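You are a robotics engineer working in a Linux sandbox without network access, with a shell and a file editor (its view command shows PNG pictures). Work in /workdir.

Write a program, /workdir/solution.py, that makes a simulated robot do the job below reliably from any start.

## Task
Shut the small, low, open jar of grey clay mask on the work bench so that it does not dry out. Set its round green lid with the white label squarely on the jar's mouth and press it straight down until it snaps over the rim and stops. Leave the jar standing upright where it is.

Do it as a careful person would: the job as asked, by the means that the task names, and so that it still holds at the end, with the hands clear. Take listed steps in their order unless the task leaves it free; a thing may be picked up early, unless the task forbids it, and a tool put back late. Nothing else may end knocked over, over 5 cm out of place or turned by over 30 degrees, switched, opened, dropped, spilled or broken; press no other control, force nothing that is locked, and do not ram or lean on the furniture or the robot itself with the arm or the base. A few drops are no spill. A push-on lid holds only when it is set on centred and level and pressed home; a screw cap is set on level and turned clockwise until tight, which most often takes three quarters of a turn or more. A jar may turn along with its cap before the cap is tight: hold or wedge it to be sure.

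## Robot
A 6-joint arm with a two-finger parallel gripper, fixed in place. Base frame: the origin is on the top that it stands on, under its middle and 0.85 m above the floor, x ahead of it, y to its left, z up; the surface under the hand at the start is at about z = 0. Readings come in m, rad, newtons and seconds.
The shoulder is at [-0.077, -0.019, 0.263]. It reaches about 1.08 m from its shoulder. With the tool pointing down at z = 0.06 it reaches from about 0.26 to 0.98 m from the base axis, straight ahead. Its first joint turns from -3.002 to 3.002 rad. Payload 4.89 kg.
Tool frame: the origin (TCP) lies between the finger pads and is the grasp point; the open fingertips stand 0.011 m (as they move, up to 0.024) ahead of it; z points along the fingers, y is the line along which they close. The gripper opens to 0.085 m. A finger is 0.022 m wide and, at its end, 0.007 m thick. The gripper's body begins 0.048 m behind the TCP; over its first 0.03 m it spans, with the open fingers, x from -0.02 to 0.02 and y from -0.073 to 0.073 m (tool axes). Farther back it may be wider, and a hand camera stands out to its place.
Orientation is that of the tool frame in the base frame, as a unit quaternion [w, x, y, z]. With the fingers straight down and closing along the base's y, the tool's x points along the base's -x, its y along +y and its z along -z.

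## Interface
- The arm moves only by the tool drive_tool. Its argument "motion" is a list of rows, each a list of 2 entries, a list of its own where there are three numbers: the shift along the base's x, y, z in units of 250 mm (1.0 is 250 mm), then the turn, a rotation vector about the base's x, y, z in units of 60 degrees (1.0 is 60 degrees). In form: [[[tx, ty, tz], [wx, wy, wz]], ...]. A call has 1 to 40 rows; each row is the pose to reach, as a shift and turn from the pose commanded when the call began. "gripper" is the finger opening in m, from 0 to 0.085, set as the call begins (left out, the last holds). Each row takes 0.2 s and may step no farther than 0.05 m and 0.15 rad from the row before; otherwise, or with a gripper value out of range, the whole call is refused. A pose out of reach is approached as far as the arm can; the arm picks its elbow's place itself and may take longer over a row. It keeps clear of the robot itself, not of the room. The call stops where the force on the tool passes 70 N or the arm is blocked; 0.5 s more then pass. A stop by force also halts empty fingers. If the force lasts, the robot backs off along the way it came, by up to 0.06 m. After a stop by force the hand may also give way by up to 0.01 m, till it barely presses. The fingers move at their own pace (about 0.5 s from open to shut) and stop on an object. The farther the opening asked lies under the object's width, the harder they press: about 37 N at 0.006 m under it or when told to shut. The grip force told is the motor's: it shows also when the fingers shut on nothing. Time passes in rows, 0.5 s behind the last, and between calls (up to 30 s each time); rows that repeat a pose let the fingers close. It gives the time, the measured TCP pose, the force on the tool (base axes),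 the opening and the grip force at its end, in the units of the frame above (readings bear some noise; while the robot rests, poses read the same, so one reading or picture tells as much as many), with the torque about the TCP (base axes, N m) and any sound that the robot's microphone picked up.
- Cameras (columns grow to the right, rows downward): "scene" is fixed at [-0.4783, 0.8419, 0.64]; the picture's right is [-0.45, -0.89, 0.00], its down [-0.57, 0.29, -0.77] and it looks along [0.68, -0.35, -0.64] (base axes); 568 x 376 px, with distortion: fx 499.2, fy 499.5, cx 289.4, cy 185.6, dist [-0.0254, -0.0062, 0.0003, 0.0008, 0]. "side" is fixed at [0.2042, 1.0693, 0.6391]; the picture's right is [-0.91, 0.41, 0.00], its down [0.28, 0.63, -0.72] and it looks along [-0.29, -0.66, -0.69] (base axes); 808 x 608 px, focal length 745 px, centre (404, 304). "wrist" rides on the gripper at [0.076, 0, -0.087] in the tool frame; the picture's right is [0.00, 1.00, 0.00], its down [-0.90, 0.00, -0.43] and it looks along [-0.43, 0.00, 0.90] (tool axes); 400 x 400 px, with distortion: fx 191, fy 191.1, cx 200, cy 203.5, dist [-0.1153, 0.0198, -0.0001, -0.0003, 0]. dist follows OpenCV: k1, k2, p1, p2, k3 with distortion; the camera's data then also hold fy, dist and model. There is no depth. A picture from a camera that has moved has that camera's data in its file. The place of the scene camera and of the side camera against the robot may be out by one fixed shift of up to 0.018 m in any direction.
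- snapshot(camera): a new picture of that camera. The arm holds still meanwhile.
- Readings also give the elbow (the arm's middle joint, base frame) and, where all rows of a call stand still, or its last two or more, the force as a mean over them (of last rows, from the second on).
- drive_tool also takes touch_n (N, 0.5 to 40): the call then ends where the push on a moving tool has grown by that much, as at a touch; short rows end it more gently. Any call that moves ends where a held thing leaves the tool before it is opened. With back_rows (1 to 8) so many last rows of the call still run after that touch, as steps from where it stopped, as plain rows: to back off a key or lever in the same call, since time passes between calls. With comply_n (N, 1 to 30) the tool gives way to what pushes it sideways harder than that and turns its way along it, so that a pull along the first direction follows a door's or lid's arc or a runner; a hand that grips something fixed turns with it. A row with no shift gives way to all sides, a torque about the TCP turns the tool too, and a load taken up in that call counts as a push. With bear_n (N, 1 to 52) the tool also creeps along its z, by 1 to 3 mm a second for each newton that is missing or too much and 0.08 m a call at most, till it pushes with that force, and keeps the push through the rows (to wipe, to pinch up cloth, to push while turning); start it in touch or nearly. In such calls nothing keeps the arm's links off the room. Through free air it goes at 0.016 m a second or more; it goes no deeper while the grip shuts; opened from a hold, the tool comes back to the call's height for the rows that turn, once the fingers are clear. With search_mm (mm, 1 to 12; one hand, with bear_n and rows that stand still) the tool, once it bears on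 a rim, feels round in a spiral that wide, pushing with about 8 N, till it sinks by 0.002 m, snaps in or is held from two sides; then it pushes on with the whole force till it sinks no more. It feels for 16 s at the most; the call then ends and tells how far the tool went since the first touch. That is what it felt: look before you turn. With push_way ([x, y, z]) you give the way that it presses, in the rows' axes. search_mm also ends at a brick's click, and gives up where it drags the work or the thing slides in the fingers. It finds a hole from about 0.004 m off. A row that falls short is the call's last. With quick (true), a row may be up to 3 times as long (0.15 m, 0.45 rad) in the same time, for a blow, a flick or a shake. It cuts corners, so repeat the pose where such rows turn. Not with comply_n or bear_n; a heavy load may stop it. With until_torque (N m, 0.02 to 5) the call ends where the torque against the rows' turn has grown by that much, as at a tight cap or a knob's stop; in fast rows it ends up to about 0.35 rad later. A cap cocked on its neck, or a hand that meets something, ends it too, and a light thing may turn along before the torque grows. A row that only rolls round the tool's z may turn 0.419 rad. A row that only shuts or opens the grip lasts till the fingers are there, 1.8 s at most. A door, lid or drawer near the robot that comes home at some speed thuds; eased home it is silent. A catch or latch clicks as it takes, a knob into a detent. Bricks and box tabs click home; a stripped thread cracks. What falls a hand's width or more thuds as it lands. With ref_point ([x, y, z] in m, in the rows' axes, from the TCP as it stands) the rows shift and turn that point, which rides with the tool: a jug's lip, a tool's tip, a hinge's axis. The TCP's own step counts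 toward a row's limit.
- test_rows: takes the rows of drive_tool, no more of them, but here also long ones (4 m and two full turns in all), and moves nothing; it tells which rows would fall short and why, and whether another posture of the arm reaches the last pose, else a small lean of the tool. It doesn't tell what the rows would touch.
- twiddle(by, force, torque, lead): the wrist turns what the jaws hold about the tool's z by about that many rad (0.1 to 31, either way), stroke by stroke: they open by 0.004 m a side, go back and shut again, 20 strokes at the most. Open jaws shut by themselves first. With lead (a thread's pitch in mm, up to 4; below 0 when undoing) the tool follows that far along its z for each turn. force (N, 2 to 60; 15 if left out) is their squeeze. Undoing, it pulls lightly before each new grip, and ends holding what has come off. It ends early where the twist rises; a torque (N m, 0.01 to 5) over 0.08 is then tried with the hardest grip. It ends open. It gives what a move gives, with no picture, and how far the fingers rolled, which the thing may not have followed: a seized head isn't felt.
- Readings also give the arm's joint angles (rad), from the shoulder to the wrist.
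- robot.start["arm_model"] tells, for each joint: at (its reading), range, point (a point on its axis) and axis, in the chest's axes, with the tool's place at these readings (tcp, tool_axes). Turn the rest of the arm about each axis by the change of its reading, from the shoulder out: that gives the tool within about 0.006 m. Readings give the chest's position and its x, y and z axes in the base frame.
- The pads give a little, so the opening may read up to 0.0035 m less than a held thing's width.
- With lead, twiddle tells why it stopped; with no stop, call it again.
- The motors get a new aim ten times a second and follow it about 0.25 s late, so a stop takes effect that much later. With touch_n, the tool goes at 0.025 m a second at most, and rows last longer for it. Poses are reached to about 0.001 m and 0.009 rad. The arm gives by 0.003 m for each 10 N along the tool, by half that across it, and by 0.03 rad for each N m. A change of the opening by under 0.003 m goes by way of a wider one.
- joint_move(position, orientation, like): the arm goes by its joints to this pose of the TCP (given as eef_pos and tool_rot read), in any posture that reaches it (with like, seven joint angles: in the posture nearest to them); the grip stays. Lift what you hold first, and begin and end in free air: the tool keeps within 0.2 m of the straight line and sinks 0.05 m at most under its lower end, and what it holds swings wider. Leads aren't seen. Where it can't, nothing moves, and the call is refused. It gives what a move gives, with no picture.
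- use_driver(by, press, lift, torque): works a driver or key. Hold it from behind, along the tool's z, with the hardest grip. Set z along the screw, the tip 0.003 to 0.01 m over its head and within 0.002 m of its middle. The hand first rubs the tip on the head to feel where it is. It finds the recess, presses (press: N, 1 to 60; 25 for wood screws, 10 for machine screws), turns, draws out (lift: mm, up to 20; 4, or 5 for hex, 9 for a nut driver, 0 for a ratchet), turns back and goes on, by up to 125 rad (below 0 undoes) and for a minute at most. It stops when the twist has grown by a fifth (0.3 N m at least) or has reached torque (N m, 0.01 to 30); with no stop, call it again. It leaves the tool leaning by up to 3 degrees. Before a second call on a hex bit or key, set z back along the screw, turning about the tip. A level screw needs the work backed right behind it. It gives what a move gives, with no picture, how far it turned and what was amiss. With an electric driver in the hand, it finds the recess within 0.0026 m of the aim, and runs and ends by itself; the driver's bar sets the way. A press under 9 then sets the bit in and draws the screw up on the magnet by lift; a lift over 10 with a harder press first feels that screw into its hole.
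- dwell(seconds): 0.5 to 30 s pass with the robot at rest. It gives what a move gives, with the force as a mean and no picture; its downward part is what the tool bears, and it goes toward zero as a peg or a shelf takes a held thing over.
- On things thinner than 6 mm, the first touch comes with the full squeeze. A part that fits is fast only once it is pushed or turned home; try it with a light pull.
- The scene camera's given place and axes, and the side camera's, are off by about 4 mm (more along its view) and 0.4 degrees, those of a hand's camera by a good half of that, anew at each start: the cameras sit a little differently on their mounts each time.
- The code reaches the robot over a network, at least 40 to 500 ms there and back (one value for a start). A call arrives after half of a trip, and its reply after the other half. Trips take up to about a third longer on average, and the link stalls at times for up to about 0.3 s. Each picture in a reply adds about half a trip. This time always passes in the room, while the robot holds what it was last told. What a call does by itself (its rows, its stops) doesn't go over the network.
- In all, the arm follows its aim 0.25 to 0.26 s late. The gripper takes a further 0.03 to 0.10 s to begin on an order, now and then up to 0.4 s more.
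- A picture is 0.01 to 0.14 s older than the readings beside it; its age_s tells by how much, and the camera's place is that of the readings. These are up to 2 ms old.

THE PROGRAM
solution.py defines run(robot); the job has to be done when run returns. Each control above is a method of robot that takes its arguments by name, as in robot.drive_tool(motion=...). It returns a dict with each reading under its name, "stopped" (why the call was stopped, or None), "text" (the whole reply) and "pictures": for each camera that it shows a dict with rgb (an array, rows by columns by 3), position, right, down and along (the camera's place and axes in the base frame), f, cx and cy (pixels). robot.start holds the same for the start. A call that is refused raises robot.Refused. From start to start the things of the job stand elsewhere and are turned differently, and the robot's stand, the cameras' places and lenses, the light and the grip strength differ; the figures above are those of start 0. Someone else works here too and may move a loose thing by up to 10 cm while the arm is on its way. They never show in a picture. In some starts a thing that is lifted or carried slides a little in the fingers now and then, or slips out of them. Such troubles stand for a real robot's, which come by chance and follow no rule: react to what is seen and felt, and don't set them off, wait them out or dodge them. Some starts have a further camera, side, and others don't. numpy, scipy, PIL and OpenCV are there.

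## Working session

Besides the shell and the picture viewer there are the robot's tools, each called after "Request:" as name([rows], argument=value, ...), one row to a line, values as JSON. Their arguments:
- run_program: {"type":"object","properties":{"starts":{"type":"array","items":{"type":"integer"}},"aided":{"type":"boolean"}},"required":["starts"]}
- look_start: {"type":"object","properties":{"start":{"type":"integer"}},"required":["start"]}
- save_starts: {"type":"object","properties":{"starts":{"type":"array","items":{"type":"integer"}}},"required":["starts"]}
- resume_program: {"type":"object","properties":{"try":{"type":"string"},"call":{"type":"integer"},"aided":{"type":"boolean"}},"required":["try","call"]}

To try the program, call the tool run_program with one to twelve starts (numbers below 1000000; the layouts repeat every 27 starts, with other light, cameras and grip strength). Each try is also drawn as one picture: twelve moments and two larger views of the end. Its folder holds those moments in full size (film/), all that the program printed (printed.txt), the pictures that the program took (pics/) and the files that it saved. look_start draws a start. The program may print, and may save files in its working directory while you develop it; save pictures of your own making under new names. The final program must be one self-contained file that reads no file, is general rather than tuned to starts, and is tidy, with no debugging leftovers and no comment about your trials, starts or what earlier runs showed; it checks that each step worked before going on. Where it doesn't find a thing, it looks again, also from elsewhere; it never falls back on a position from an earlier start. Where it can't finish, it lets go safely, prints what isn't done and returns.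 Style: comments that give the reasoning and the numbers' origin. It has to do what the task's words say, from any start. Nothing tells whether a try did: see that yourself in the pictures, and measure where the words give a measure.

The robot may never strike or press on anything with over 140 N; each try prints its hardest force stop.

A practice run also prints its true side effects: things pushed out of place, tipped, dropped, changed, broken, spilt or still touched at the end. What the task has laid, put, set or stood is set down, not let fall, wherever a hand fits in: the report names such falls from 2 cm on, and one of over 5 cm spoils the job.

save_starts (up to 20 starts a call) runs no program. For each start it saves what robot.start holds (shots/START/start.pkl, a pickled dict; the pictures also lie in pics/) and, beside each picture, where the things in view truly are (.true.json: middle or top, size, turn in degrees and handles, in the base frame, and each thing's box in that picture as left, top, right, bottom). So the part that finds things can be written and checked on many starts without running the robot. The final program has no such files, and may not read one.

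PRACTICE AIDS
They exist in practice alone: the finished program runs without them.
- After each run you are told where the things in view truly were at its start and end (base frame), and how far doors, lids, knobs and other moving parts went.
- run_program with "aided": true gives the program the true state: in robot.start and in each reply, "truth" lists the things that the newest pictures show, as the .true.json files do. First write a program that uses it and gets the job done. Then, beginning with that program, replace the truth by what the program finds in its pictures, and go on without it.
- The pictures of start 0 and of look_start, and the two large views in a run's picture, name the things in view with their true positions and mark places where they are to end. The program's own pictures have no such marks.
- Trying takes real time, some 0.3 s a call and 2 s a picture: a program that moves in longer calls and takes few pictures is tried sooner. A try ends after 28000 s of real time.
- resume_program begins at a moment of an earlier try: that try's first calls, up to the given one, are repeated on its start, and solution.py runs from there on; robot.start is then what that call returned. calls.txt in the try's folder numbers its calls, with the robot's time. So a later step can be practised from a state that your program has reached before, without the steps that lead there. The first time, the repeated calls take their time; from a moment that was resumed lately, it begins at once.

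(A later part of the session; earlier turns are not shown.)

Request:
run_program(starts=[5009,5010,5011,5012,5013,5014,5015,5016,5017,5018,5019,5020])

```text
start 5009: the program ran to its end; ended at 128 s after 83 calls; force stops 0; side effects: none; picture: runs/023_start5009/film.png
truly, at the start (base frame, m): clay mask jar middle [0.103, 0.564, 0.025], turned 25.0 degrees; open refill pouch middle [0.25, 0.62, 0.126], turned 82.0 degrees; measuring jug middle [0.29, 0.43, 0.073], turned -120.0 degrees; spray nozzle middle [0.24, 0.802, 0.27], turned to 90.0 degrees (shut 0.0, open 90.0); trigger middle [0.24, 0.816, 0.238], turned to -0.0 degrees (shut 0.0, open 19.0); vial cap middle [0.314, 0.75, 0.054], turned -90.0 degrees; spray head middle [0.24, 0.849, 0.149], turned -90.0 degrees; oil vial middle [0.314, 0.75, 0.029], turned -90.0 degrees; spray bottle middle [0.24, 0.85, 0.119], turned -90.0 degrees; plastic tumbler middle [0.47, 0.57, 0.046], turned -90.0 degrees; middle bench drawer middle [0.072, 0.68, -0.138], slid to 0.0 (shut 0.0, open 0.34); bottle brush middle [0.175, 0.1, 0.032], turned -88.0 degrees
truly, at the end (base frame, m): clay mask jar middle [0.103, 0.565, 0.025], turned 25.0 degrees; lid middle [0.103, 0.565, 0.048], turned -89.0 degrees; open refill pouch middle [0.25, 0.62, 0.126], turned 82.0 degrees; spray nozzle middle [0.24, 0.802, 0.27], turned to 90.0 degrees (shut 0.0, open 90.0); measuring jug middle [0.29, 0.43, 0.073], turned -120.0 degrees; trigger middle [0.24, 0.816, 0.238], turned to -0.0 degrees (shut 0.0, open 19.0); spray head middle [0.24, 0.849, 0.149], turned -90.0 degrees; vial cap middle [0.314, 0.75, 0.054], turned -90.0 degrees; spray bottle middle [0.24, 0.85, 0.119], turned -90.0 degrees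; oil vial middle [0.314, 0.75, 0.029], turned -90.0 degrees; middle bench drawer middle [0.072, 0.68, -0.138], slid to 0.0 (shut 0.0, open 0.34); plastic tumbler middle [0.47, 0.57, 0.046], turned -90.0 degrees
truly, parts that move: spray nozzle turns from 0 (shut) to 90 (open) degrees: 90 at the start, 90 to 90 on the way, 90 at the end; trigger turns from 0 (shut) to 19 (open) degrees: -0 at the start, -0 to -0 on the way, -0 at the end; middle bench drawer slides from 0 (shut) to 340 (open) mm: 0 at the start, 0 to 0 on the way, 0 at the end; shower gel bottle flip lid turns from 0 (shut) to 150 (open) degrees: -0 at the start, -0 to -0 on the way, -0 at the end; left bench drawer slides from 0 (shut) to 340 (open) mm: 0 at the start, 0 to 0 on the way, 0 at the end
The jar is shut.

start 5010: the program ran to its end; ended at 103 s after 71 calls; force stops 0; side effects: none; picture: runs/023_start5010/film.png
truly, at the start (base frame, m): clay mask jar middle [-0.013, 0.726, 0.025], turned 71.0 degrees
truly, at the end (base frame, m): clay mask jar middle [-0.013, 0.728, 0.025], turned 71.0 degrees; lid middle [-0.013, 0.728, 0.048], turned -88.0 degrees; trigger middle [0.24, 0.767, 0.238], turned to -0.0 degrees (shut 0.0, open 19.0); spray nozzle middle [0.24, 0.752, 0.27], turned to 90.0 degrees (shut 0.0, open 90.0); spray head middle [0.24, 0.8, 0.149], turned -90.0 degrees; spray bottle middle [0.24, 0.8, 0.119], turned -90.0 degrees; open refill pouch middle [0.25, 0.57, 0.126], turned 82.0 degrees; middle bench drawer middle [0.071, 0.63, -0.138], slid to 0.0 (shut 0.0, open 0.34); scouring sponge middle [0.21, 1.0, 0.015]
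truly, parts that move: spray nozzle turns from 0 (shut) to 90 (open) degrees: 90 at the start, 90 to 90 on the way, 90 at the end; trigger turns from 0 (shut) to 19 (open) degrees: -0 at the start, -0 to -0 on the way, -0 at the end; middle bench drawer slides from 0 (shut) to 340 (open) mm: 0 at the start, 0 to 0 on the way, 0 at the end; left bench drawer slides from 0 (shut) to 340 (open) mm: 0 at the start, 0 to 0 on the way, 0 at the end
The jar is shut.

start 5011: the program ran to its end; ended at 111 s after 69 calls; force stops 0; side effects: none; picture: runs/023_start5011/film.png
truly, at the start (base frame, m): clay mask jar middle [0.039, 0.467, 0.025], turned 24.0 degrees
truly, at the end (base frame, m): clay mask jar middle [0.038, 0.468, 0.025], turned 24.0 degrees; lid middle [0.038, 0.468, 0.048], turned -89.0 degrees; open refill pouch middle [0.25, 0.52, 0.126], turned 82.0 degrees; spray nozzle middle [0.24, 0.702, 0.27], turned to 90.0 degrees (shut 0.0, open 90.0); trigger middle [0.24, 0.717, 0.238], turned to -0.0 degrees (shut 0.0, open 19.0); measuring jug middle [0.29, 0.33, 0.073], turned -120.0 degrees; spray head middle [0.24, 0.75, 0.149], turned -90.0 degrees; spray bottle middle [0.24, 0.75, 0.119], turned -90.0 degrees; middle bench drawer middle [0.071, 0.58, -0.138], slid to 0.0 (shut 0.0, open 0.34); vial cap middle [0.361, 0.65, 0.054], turned -90.0 degrees; oil vial middle [0.361, 0.65, 0.029], turned -90.0 degrees
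truly, parts that move: spray nozzle turns from 0 (shut) to 90 (open) degrees: 90 at the start, 90 to 90 on the way, 90 at the end; trigger turns from 0 (shut) to 19 (open) degrees: -0 at the start, -0 to -0 on the way, -0 at the end; shower gel bottle flip lid turns from 0 (shut) to 150 (open) degrees: -0 at the start, -0 to -0 on the way, -0 at the end; junior shampoo bottle flip lid turns from 0 (shut) to 150 (open) degrees: -0 at the start, -0 to -0 on the way, -0 at the end; middle bench drawer slides from 0 (shut) to 340 (open) mm: 0 at the start, 0 to 0 on the way, 0 at the end; left bench drawer slides from 0 (shut) to 340 (open) mm: 0 at the start, 0 to 0 on the way, 0 at the end
The jar is shut.

start 5012: the program ran to its end; ended at 138 s after 71 calls; force stops 0; side effects: none; picture: runs/023_start5012/film.png
truly, at the start (base frame, m): clay mask jar middle [0.148, 0.836, 0.025], turned 170.0 degrees; spray nozzle middle [0.24, 0.702, 0.27], turned to 90.0 degrees (shut 0.0, open 90.0); trigger middle [0.24, 0.716, 0.238], turned to -0.0 degrees (shut 0.0, open 19.0); spray head middle [0.24, 0.749, 0.149], turned -90.0 degrees; lid middle [0.02, 0.77, 0.005], turned -90.0 degrees; open refill pouch middle [0.25, 0.52, 0.126], turned 82.0 degrees; spray bottle middle [0.24, 0.75, 0.119], turned -90.0 degrees
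truly, at the end (base frame, m): clay mask jar middle [0.149, 0.837, 0.025], turned 170.0 degrees; spray head middle [0.24, 0.749, 0.149], turned -90.0 degrees; trigger middle [0.24, 0.716, 0.238], turned to -0.0 degrees (shut 0.0, open 19.0); spray nozzle middle [0.24, 0.702, 0.27], turned to 90.0 degrees (shut 0.0, open 90.0); lid middle [0.149, 0.837, 0.048], turned -82.0 degrees; spray bottle middle [0.24, 0.75, 0.119], turned -90.0 degrees; scouring sponge middle [0.21, 0.95, 0.015]; open refill pouch middle [0.25, 0.52, 0.126], turned 82.0 degrees; vial cap middle [0.42, 0.722, 0.054], turned -90.0 degrees; funnel middle [0.4, 0.87, 0.063], turned -90.0 degrees; oil vial middle [0.42, 0.722, 0.029], turned -90.0 degrees; middle bench drawer middle [0.072, 0.58, -0.138], slid to 0.0 (shut 0.0, open 0.34)
truly, parts that move: spray nozzle turns from 0 (shut) to 90 (open) degrees: 90 at the start, 90 to 90 on the way, 90 at the end; trigger turns from 0 (shut) to 19 (open) degrees: -0 at the start, -0 to -0 on the way, -0 at the end; shower gel bottle flip lid turns from 0 (shut) to 150 (open) degrees: -0 at the start, -0 to -0 on the way, -0 at the end; junior shampoo bottle flip lid turns from 0 (shut) to 150 (open) degrees: -0 at the start, -0 to -0 on the way, -0 at the end; middle bench drawer slides from 0 (shut) to 340 (open) mm: 0 at the start, 0 to 0 on the way, 0 at the end
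The jar is shut.

start 5013: the program ran to its end; ended at 128 s after 72 calls; force stops 0; side effects: none; picture: runs/023_start5013/film.png
truly, at the start (base frame, m): clay mask jar middle [0.048, 0.581, 0.025], turned -79.0 degrees
truly, at the end (base frame, m): clay mask jar middle [0.047, 0.582, 0.025], turned -79.0 degrees; lid middle [0.047, 0.582, 0.048], turned -94.0 degrees; open refill pouch middle [0.25, 0.57, 0.126], turned 82.0 degrees; spray nozzle middle [0.24, 0.752, 0.27], turned to 90.0 degrees (shut 0.0, open 90.0); trigger middle [0.24, 0.766, 0.238], turned to -0.0 degrees (shut 0.0, open 19.0); spray head middle [0.24, 0.799, 0.149], turned -90.0 degrees; spray bottle middle [0.24, 0.8, 0.119], turned -90.0 degrees; measuring jug middle [0.29, 0.38, 0.073], turned -120.0 degrees
truly, parts that move: spray nozzle turns from 0 (shut) to 90 (open) degrees: 90 at the start, 90 to 90 on the way, 90 at the end; trigger turns from 0 (shut) to 19 (open) degrees: -0 at the start, -0 to -0 on the way, -0 at the end; shower gel bottle flip lid turns from 0 (shut) to 150 (open) degrees: -0 at the start, -0 to -0 on the way, -0 at the end; junior shampoo bottle flip lid turns from 0 (shut) to 150 (open) degrees: -0 at the start, -0 to -0 on the way, -0 at the end
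The jar is shut.

start 5014: the program ran to its end; ended at 135 s after 86 calls; force stops 0; side effects: none; picture: runs/023_start5014/film.png
truly, at the start (base frame, m): clay mask jar middle [0.064, 0.526, 0.025], turned -120.0 degrees
truly, at the end (base frame, m): clay mask jar middle [0.064, 0.527, 0.025], turned -118.0 degrees; lid middle [0.064, 0.527, 0.048], turned -87.0 degrees; open refill pouch middle [0.25, 0.57, 0.126], turned 82.0 degrees; spray nozzle middle [0.24, 0.752, 0.27], turned to 90.0 degrees (shut 0.0, open 90.0); trigger middle [0.24, 0.767, 0.238], turned to -0.0 degrees (shut 0.0, open 19.0); measuring jug middle [0.29, 0.38, 0.073], turned -120.0 degrees; spray head middle [0.24, 0.8, 0.149], turned -90.0 degrees; spray bottle middle [0.24, 0.8, 0.119], turned -90.0 degrees; middle bench drawer middle [0.071, 0.63, -0.138], slid to 0.0 (shut 0.0, open 0.34)
truly, parts that move: spray nozzle turns from 0 (shut) to 90 (open) degrees: 90 at the start, 90 to 90 on the way, 90 at the end; trigger turns from 0 (shut) to 19 (open) degrees: -0 at the start, -0 to -0 on the way, -0 at the end; shower gel bottle flip lid turns from 0 (shut) to 150 (open) degrees: -0 at the start, -0 to -0 on the way, -0 at the end; junior shampoo bottle flip lid turns from 0 (shut) to 150 (open) degrees: -0 at the start, -0 to -0 on the way, -0 at the end; middle bench drawer slides from 0 (shut) to 340 (open) mm: 0 at the start, 0 to 0 on the way, 0 at the end; right bench drawer slides from 0 (shut) to 340 (open) mm: 0 at the start, 0 to 0 on the way, 0 at the end
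The jar is shut.

start 5015: the program ran to its end; ended at 135 s after 88 calls; force stops 0; side effects: none; picture: runs/023_start5015/film.png
truly, at the start (base frame, m): clay mask jar middle [-0.008, 0.447, 0.025], turned 29.0 degrees; lid middle [0.02, 0.77, 0.005], turned -90.0 degrees; spray nozzle middle [0.24, 0.702, 0.27], turned to 90.0 degrees (shut 0.0, open 90.0); trigger middle [0.24, 0.716, 0.238], turned to -0.0 degrees (shut 0.0, open 19.0); spray head middle [0.24, 0.749, 0.149], turned -90.0 degrees; open refill pouch middle [0.25, 0.52, 0.126], turned 82.0 degrees; middle bench drawer middle [0.072, 0.58, -0.138], slid to 0.0 (shut 0.0, open 0.34)
truly, at the end (base frame, m): clay mask jar middle [-0.008, 0.447, 0.025], turned 29.0 degrees; lid middle [-0.008, 0.447, 0.048], turned -76.0 degrees; open refill pouch middle [0.25, 0.52, 0.126], turned 82.0 degrees; spray nozzle middle [0.24, 0.702, 0.27], turned to 90.0 degrees (shut 0.0, open 90.0); measuring jug middle [0.29, 0.33, 0.073], turned -120.0 degrees; trigger middle [0.24, 0.716, 0.238], turned to -0.0 degrees (shut 0.0, open 19.0); spray head middle [0.24, 0.749, 0.149], turned -90.0 degrees; middle bench drawer middle [0.072, 0.58, -0.138], slid to 0.0 (shut 0.0, open 0.34); spray bottle middle [0.24, 0.75, 0.119], turned -90.0 degrees
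truly, parts that move: spray nozzle turns from 0 (shut) to 90 (open) degrees: 90 at the start, 90 to 90 on the way, 90 at the end; trigger turns from 0 (shut) to 19 (open) degrees: -0 at the start, -0 to -0 on the way, -0 at the end; middle bench drawer slides from 0 (shut) to 340 (open) mm: 0 at the start, 0 to 0 on the way, 0 at the end; left bench drawer slides from 0 (shut) to 340 (open) mm: 0 at the start, 0 to 0 on the way, 0 at the end
Trouble: the lid has slipped out of the fingers.
The jar is shut.

start 5016: the program ran to its end; ended at 115 s after 72 calls; force stops 0; side effects: none; picture: runs/023_start5016/film.png
truly, at the start (base frame, m): clay mask jar middle [0.07, 0.614, 0.025], turned 97.0 degrees; measuring jug middle [0.29, 0.33, 0.073], turned -120.0 degrees; open refill pouch middle [0.25, 0.52, 0.126], turned 82.0 degrees; plastic tumbler middle [0.47, 0.47, 0.046], turned -90.0 degrees; washing up bowl middle [0.4, 0.0, 0.075], turned -90.0 degrees; spray nozzle middle [0.24, 0.702, 0.27], turned to 90.0 degrees (shut 0.0, open 90.0); bottle brush middle [0.175, 0.0, 0.032], turned -88.0 degrees; trigger middle [0.24, 0.716, 0.238], turned to -0.0 degrees (shut 0.0, open 19.0); vial cap middle [0.486, 0.65, 0.054], turned -90.0 degrees
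truly, at the end (base frame, m): clay mask jar middle [0.07, 0.615, 0.025], turned 98.0 degrees; lid middle [0.07, 0.615, 0.048], turned -94.0 degrees; spray nozzle middle [0.24, 0.702, 0.27], turned to 90.0 degrees (shut 0.0, open 90.0); trigger middle [0.24, 0.716, 0.238], turned to -0.0 degrees (shut 0.0, open 19.0); spray head middle [0.24, 0.749, 0.149], turned -90.0 degrees; open refill pouch middle [0.25, 0.52, 0.126], turned 82.0 degrees; spray bottle middle [0.24, 0.75, 0.119], turned -90.0 degrees; middle bench drawer middle [0.072, 0.58, -0.138], slid to 0.0 (shut 0.0, open 0.34); measuring jug middle [0.29, 0.33, 0.073], turned -120.0 degrees; scouring sponge middle [0.21, 0.95, 0.015]
truly, parts that move: spray nozzle turns from 0 (shut) to 90 (open) degrees: 90 at the start, 90 to 90 on the way, 90 at the end; trigger turns from 0 (shut) to 19 (open) degrees: -0 at the start, -0 to -0 on the way, -0 at the end; shower gel bottle flip lid turns from 0 (shut) to 150 (open) degrees: -0 at the start, -0 to -0 on the way, -0 at the end; junior shampoo bottle flip lid turns from 0 (shut) to 150 (open) degrees: -0 at the start, -0 to -0 on the way, -0 at the end; middle bench drawer slides from 0 (shut) to 340 (open) mm: 0 at the start, 0 to 0 on the way, 0 at the end; left bench drawer slides from 0 (shut) to 340 (open) mm: 0 at the start, 0 to 0 on the way, 0 at the end
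The jar is shut.

start 5017: the program ran to its end; ended at 133 s after 72 calls; force stops 0; side effects: none; picture: runs/023_start5017/film.png
truly, at the start (base frame, m): clay mask jar middle [0.009, 0.608, 0.025], turned -30.0 degrees
truly, at the end (base frame, m): clay mask jar middle [0.009, 0.611, 0.025], turned -30.0 degrees; lid middle [0.009, 0.611, 0.048], turned -87.0 degrees; spray nozzle middle [0.24, 0.752, 0.27], turned to 90.0 degrees (shut 0.0, open 90.0); open refill pouch middle [0.25, 0.57, 0.126], turned 82.0 degrees; trigger middle [0.24, 0.766, 0.238], turned to -0.0 degrees (shut 0.0, open 19.0); spray head middle [0.24, 0.799, 0.149], turned -90.0 degrees; spray bottle middle [0.24, 0.8, 0.119], turned -90.0 degrees; middle bench drawer middle [0.072, 0.63, -0.138], slid to 0.0 (shut 0.0, open 0.34); measuring jug middle [0.29, 0.38, 0.073], turned -120.0 degrees
truly, parts that move: spray nozzle turns from 0 (shut) to 90 (open) degrees: 90 at the start, 90 to 90 on the way, 90 at the end; trigger turns from 0 (shut) to 19 (open) degrees: -0 at the start, -0 to -0 on the way, -0 at the end; shower gel bottle flip lid turns from 0 (shut) to 150 (open) degrees: -0 at the start, -0 to -0 on the way, -0 at the end; middle bench drawer slides from 0 (shut) to 340 (open) mm: 0 at the start, 0 to 0 on the way, 0 at the end; left bench drawer slides from 0 (shut) to 340 (open) mm: 0 at the start, 0 to 0 on the way, 0 at the end
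The jar is shut.

start 5018: the program ran to its end; ended at 113 s after 72 calls; force stops 0; side effects: none; picture: runs/023_start5018/film.png
truly, at the start (base frame, m): clay mask jar middle [0.144, 0.68, 0.025], turned 10.0 degrees
truly, at the end (base frame, m): clay mask jar middle [0.144, 0.683, 0.025], turned 10.0 degrees; trigger middle [0.24, 0.717, 0.238], turned to -0.0 degrees (shut 0.0, open 19.0); spray nozzle middle [0.24, 0.702, 0.27], turned to 90.0 degrees (shut 0.0, open 90.0); spray head middle [0.24, 0.75, 0.149], turned -90.0 degrees; lid middle [0.144, 0.683, 0.048], turned -91.0 degrees; spray bottle middle [0.24, 0.75, 0.119], turned -90.0 degrees; open refill pouch middle [0.25, 0.52, 0.126], turned 82.0 degrees; vial cap middle [0.332, 0.65, 0.054], turned -90.0 degrees; oil vial middle [0.332, 0.65, 0.029], turned -90.0 degrees; scouring sponge middle [0.21, 0.95, 0.015]; middle bench drawer middle [0.071, 0.58, -0.138], slid to 0.0 (shut 0.0, open 0.34); funnel middle [0.4, 0.87, 0.063], turned -90.0 degrees; measuring jug middle [0.29, 0.33, 0.073], turned -120.0 degrees
truly, parts that move: spray nozzle turns from 0 (shut) to 90 (open) degrees: 90 at the start, 90 to 90 on the way, 90 at the end; trigger turns from 0 (shut) to 19 (open) degrees: -0 at the start, -0 to -0 on the way, -0 at the end; shower gel bottle flip lid turns from 0 (shut) to 150 (open) degrees: -0 at the start, -0 to -0 on the way, -0 at the end; junior shampoo bottle flip lid turns from 0 (shut) to 150 (open) degrees: -0 at the start, -0 to -0 on the way, -0 at the end; middle bench drawer slides from 0 (shut) to 340 (open) mm: 0 at the start, 0 to 0 on the way, 0 at the end
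The jar is shut.

start 5019: the program ran to its end; ended at 116 s after 69 calls; force stops 0; side effects: none; picture: runs/023_start5019/film.png
truly, at the start (base frame, m): clay mask jar middle [0.099, 0.456, 0.025], turned 17.0 degrees; open refill pouch middle [0.25, 0.57, 0.126], turned 82.0 degrees; spray nozzle middle [0.24, 0.752, 0.27], turned to 90.0 degrees (shut 0.0, open 90.0); trigger middle [0.24, 0.766, 0.238], turned to -0.0 degrees (shut 0.0, open 19.0); measuring jug middle [0.29, 0.38, 0.073], turned -120.0 degrees; spray head middle [0.24, 0.799, 0.149], turned -90.0 degrees; spray bottle middle [0.24, 0.8, 0.119], turned -90.0 degrees; lid middle [0.02, 0.82, 0.005], turned -90.0 degrees; vial cap middle [0.387, 0.7, 0.054], turned -90.0 degrees
truly, at the end (base frame, m): clay mask jar middle [0.101, 0.456, 0.025], turned 17.0 degrees; lid middle [0.101, 0.456, 0.048], turned -89.0 degrees; open refill pouch middle [0.25, 0.57, 0.126], turned 82.0 degrees; measuring jug middle [0.29, 0.38, 0.073], turned -120.0 degrees; spray nozzle middle [0.24, 0.752, 0.27], turned to 90.0 degrees (shut 0.0, open 90.0); trigger middle [0.24, 0.766, 0.238], turned to -0.0 degrees (shut 0.0, open 19.0); spray head middle [0.24, 0.799, 0.149], turned -90.0 degrees; spray bottle middle [0.24, 0.8, 0.119], turned -90.0 degrees; middle bench drawer middle [0.072, 0.63, -0.138], slid to 0.0 (shut 0.0, open 0.34); vial cap middle [0.387, 0.7, 0.054], turned -90.0 degrees; plastic tumbler middle [0.47, 0.52, 0.046], turned -90.0 degrees; oil vial middle [0.387, 0.7, 0.029], turned -90.0 degrees; bottle brush middle [0.175, 0.05, 0.032], turned -88.0 degrees
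truly, parts that move: spray nozzle turns from 0 (shut) to 90 (open) degrees: 90 at the start, 90 to 90 on the way, 90 at the end; trigger turns from 0 (shut) to 19 (open) degrees: -0 at the start, -0 to -0 on the way, -0 at the end; shower gel bottle flip lid turns from 0 (shut) to 150 (open) degrees: -0 at the start, -0 to -0 on the way, -0 at the end; junior shampoo bottle flip lid turns from 0 (shut) to 150 (open) degrees: -0 at the start, -0 to -0 on the way, -0 at the end; middle bench drawer slides from 0 (shut) to 340 (open) mm: 0 at the start, 0 to 0 on the way, 0 at the end; right bench drawer slides from 0 (shut) to 340 (open) mm: 0 at the start, 0 to 0 on the way, 0 at the end
The jar is shut.

start 5020: the program ran to its end; ended at 119 s after 70 calls; force stops 0; side effects: none; picture: runs/023_start5020/film.png
truly, at the start (base frame, m): clay mask jar middle [0.062, 0.594, 0.025], turned -98.0 degrees; open refill pouch middle [0.25, 0.52, 0.126], turned 82.0 degrees; measuring jug middle [0.29, 0.33, 0.073], turned -120.0 degrees; spray nozzle middle [0.24, 0.702, 0.27], turned to 90.0 degrees (shut 0.0, open 90.0); trigger middle [0.24, 0.716, 0.238], turned to -0.0 degrees (shut 0.0, open 19.0); spray head middle [0.24, 0.749, 0.149], turned -90.0 degrees; spray bottle middle [0.24, 0.75, 0.119], turned -90.0 degrees; plastic tumbler middle [0.47, 0.47, 0.046], turned -90.0 degrees; middle bench drawer middle [0.072, 0.58, -0.138], slid to 0.0 (shut 0.0, open 0.34); lid middle [0.02, 0.77, 0.005], turned -90.0 degrees
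truly, at the end (base frame, m): clay mask jar middle [0.061, 0.595, 0.025], turned -98.0 degrees; lid middle [0.061, 0.595, 0.048], turned -97.0 degrees; spray nozzle middle [0.24, 0.702, 0.27], turned to 90.0 degrees (shut 0.0, open 90.0); trigger middle [0.24, 0.716, 0.238], turned to -0.0 degrees (shut 0.0, open 19.0); spray head middle [0.24, 0.749, 0.149], turned -90.0 degrees; open refill pouch middle [0.25, 0.52, 0.126], turned 82.0 degrees; spray bottle middle [0.24, 0.75, 0.119], turned -90.0 degrees; middle bench drawer middle [0.072, 0.58, -0.138], slid to 0.0 (shut 0.0, open 0.34); measuring jug middle [0.29, 0.33, 0.073], turned -120.0 degrees; scouring sponge middle [0.21, 0.95, 0.015]
truly, parts that move: spray nozzle turns from 0 (shut) to 90 (open) degrees: 90 at the start, 90 to 90 on the way, 90 at the end; trigger turns from 0 (shut) to 19 (open) degrees: -0 at the start, -0 to -0 on the way, -0 at the end; middle bench drawer slides from 0 (shut) to 340 (open) mm: 0 at the start, 0 to 0 on the way, 0 at the end; shower gel bottle flip lid turns from 0 (shut) to 150 (open) degrees: -0 at the start, -0 to -0 on the way, -0 at the end; junior shampoo bottle flip lid turns from 0 (shut) to 150 (open) degrees: -0 at the start, -0 to -0 on the way, -0 at the end
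The jar is shut.
```

```bash
cd /workdir && md5sum solution.py && ls runs | tail -15 && ls runs/023_start5015 && cat runs/023_start5015/calls.txt | cut -c1-220 | tail -40
```

```text
4c70618678ebbbf606fc3d8c0f4fdd4b  solution.py
022_start3008
022_start3009
022_start3010
023_start5009
023_start5010
023_start5011
023_start5012
023_start5013
023_start5014
023_start5015
023_start5016
023_start5017
023_start5018
023_start5019
023_start5020
calls.txt
film
film.png
pics
printed.txt
solution.py
49 82.3 s drive_tool
50 83.3 s snapshot
51 85.5 s drive_tool
52 85.7 s snapshot
53 86.9 s drive_tool
54 87.0 s snapshot
55 88.6 s drive_tool
56 88.7 s snapshot
57 89.6 s drive_tool
58 91.7 s drive_tool
59 92.7 s drive_tool
60 94.3 s drive_tool
61 94.4 s snapshot
62 96.5 s drive_tool
63 100.7 s drive_tool
64 101.9 s drive_tool
65 102.0 s snapshot
66 104.2 s drive_tool
67 105.4 s drive_tool
68 105.5 s snapshot
69 106.6 s drive_tool
70 107.4 s drive_tool
71 108.2 s drive_tool
72 109.1 s drive_tool
73 110.2 s drive_tool
74 112.8 s drive_tool
75 115.4 s drive_tool
76 118.0 s drive_tool
77 119.4 s drive_tool
78 120.4 s drive_tool
79 120.5 s snapshot
80 122.6 s drive_tool
81 123.5 s drive_tool
82 125.2 s drive_tool
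83 127.8 s drive_tool
84 129.0 s drive_tool
85 130.1 s drive_tool
86 132.1 s drive_tool
87 132.2 s snapshot
88 135.3 s drive_tool
```

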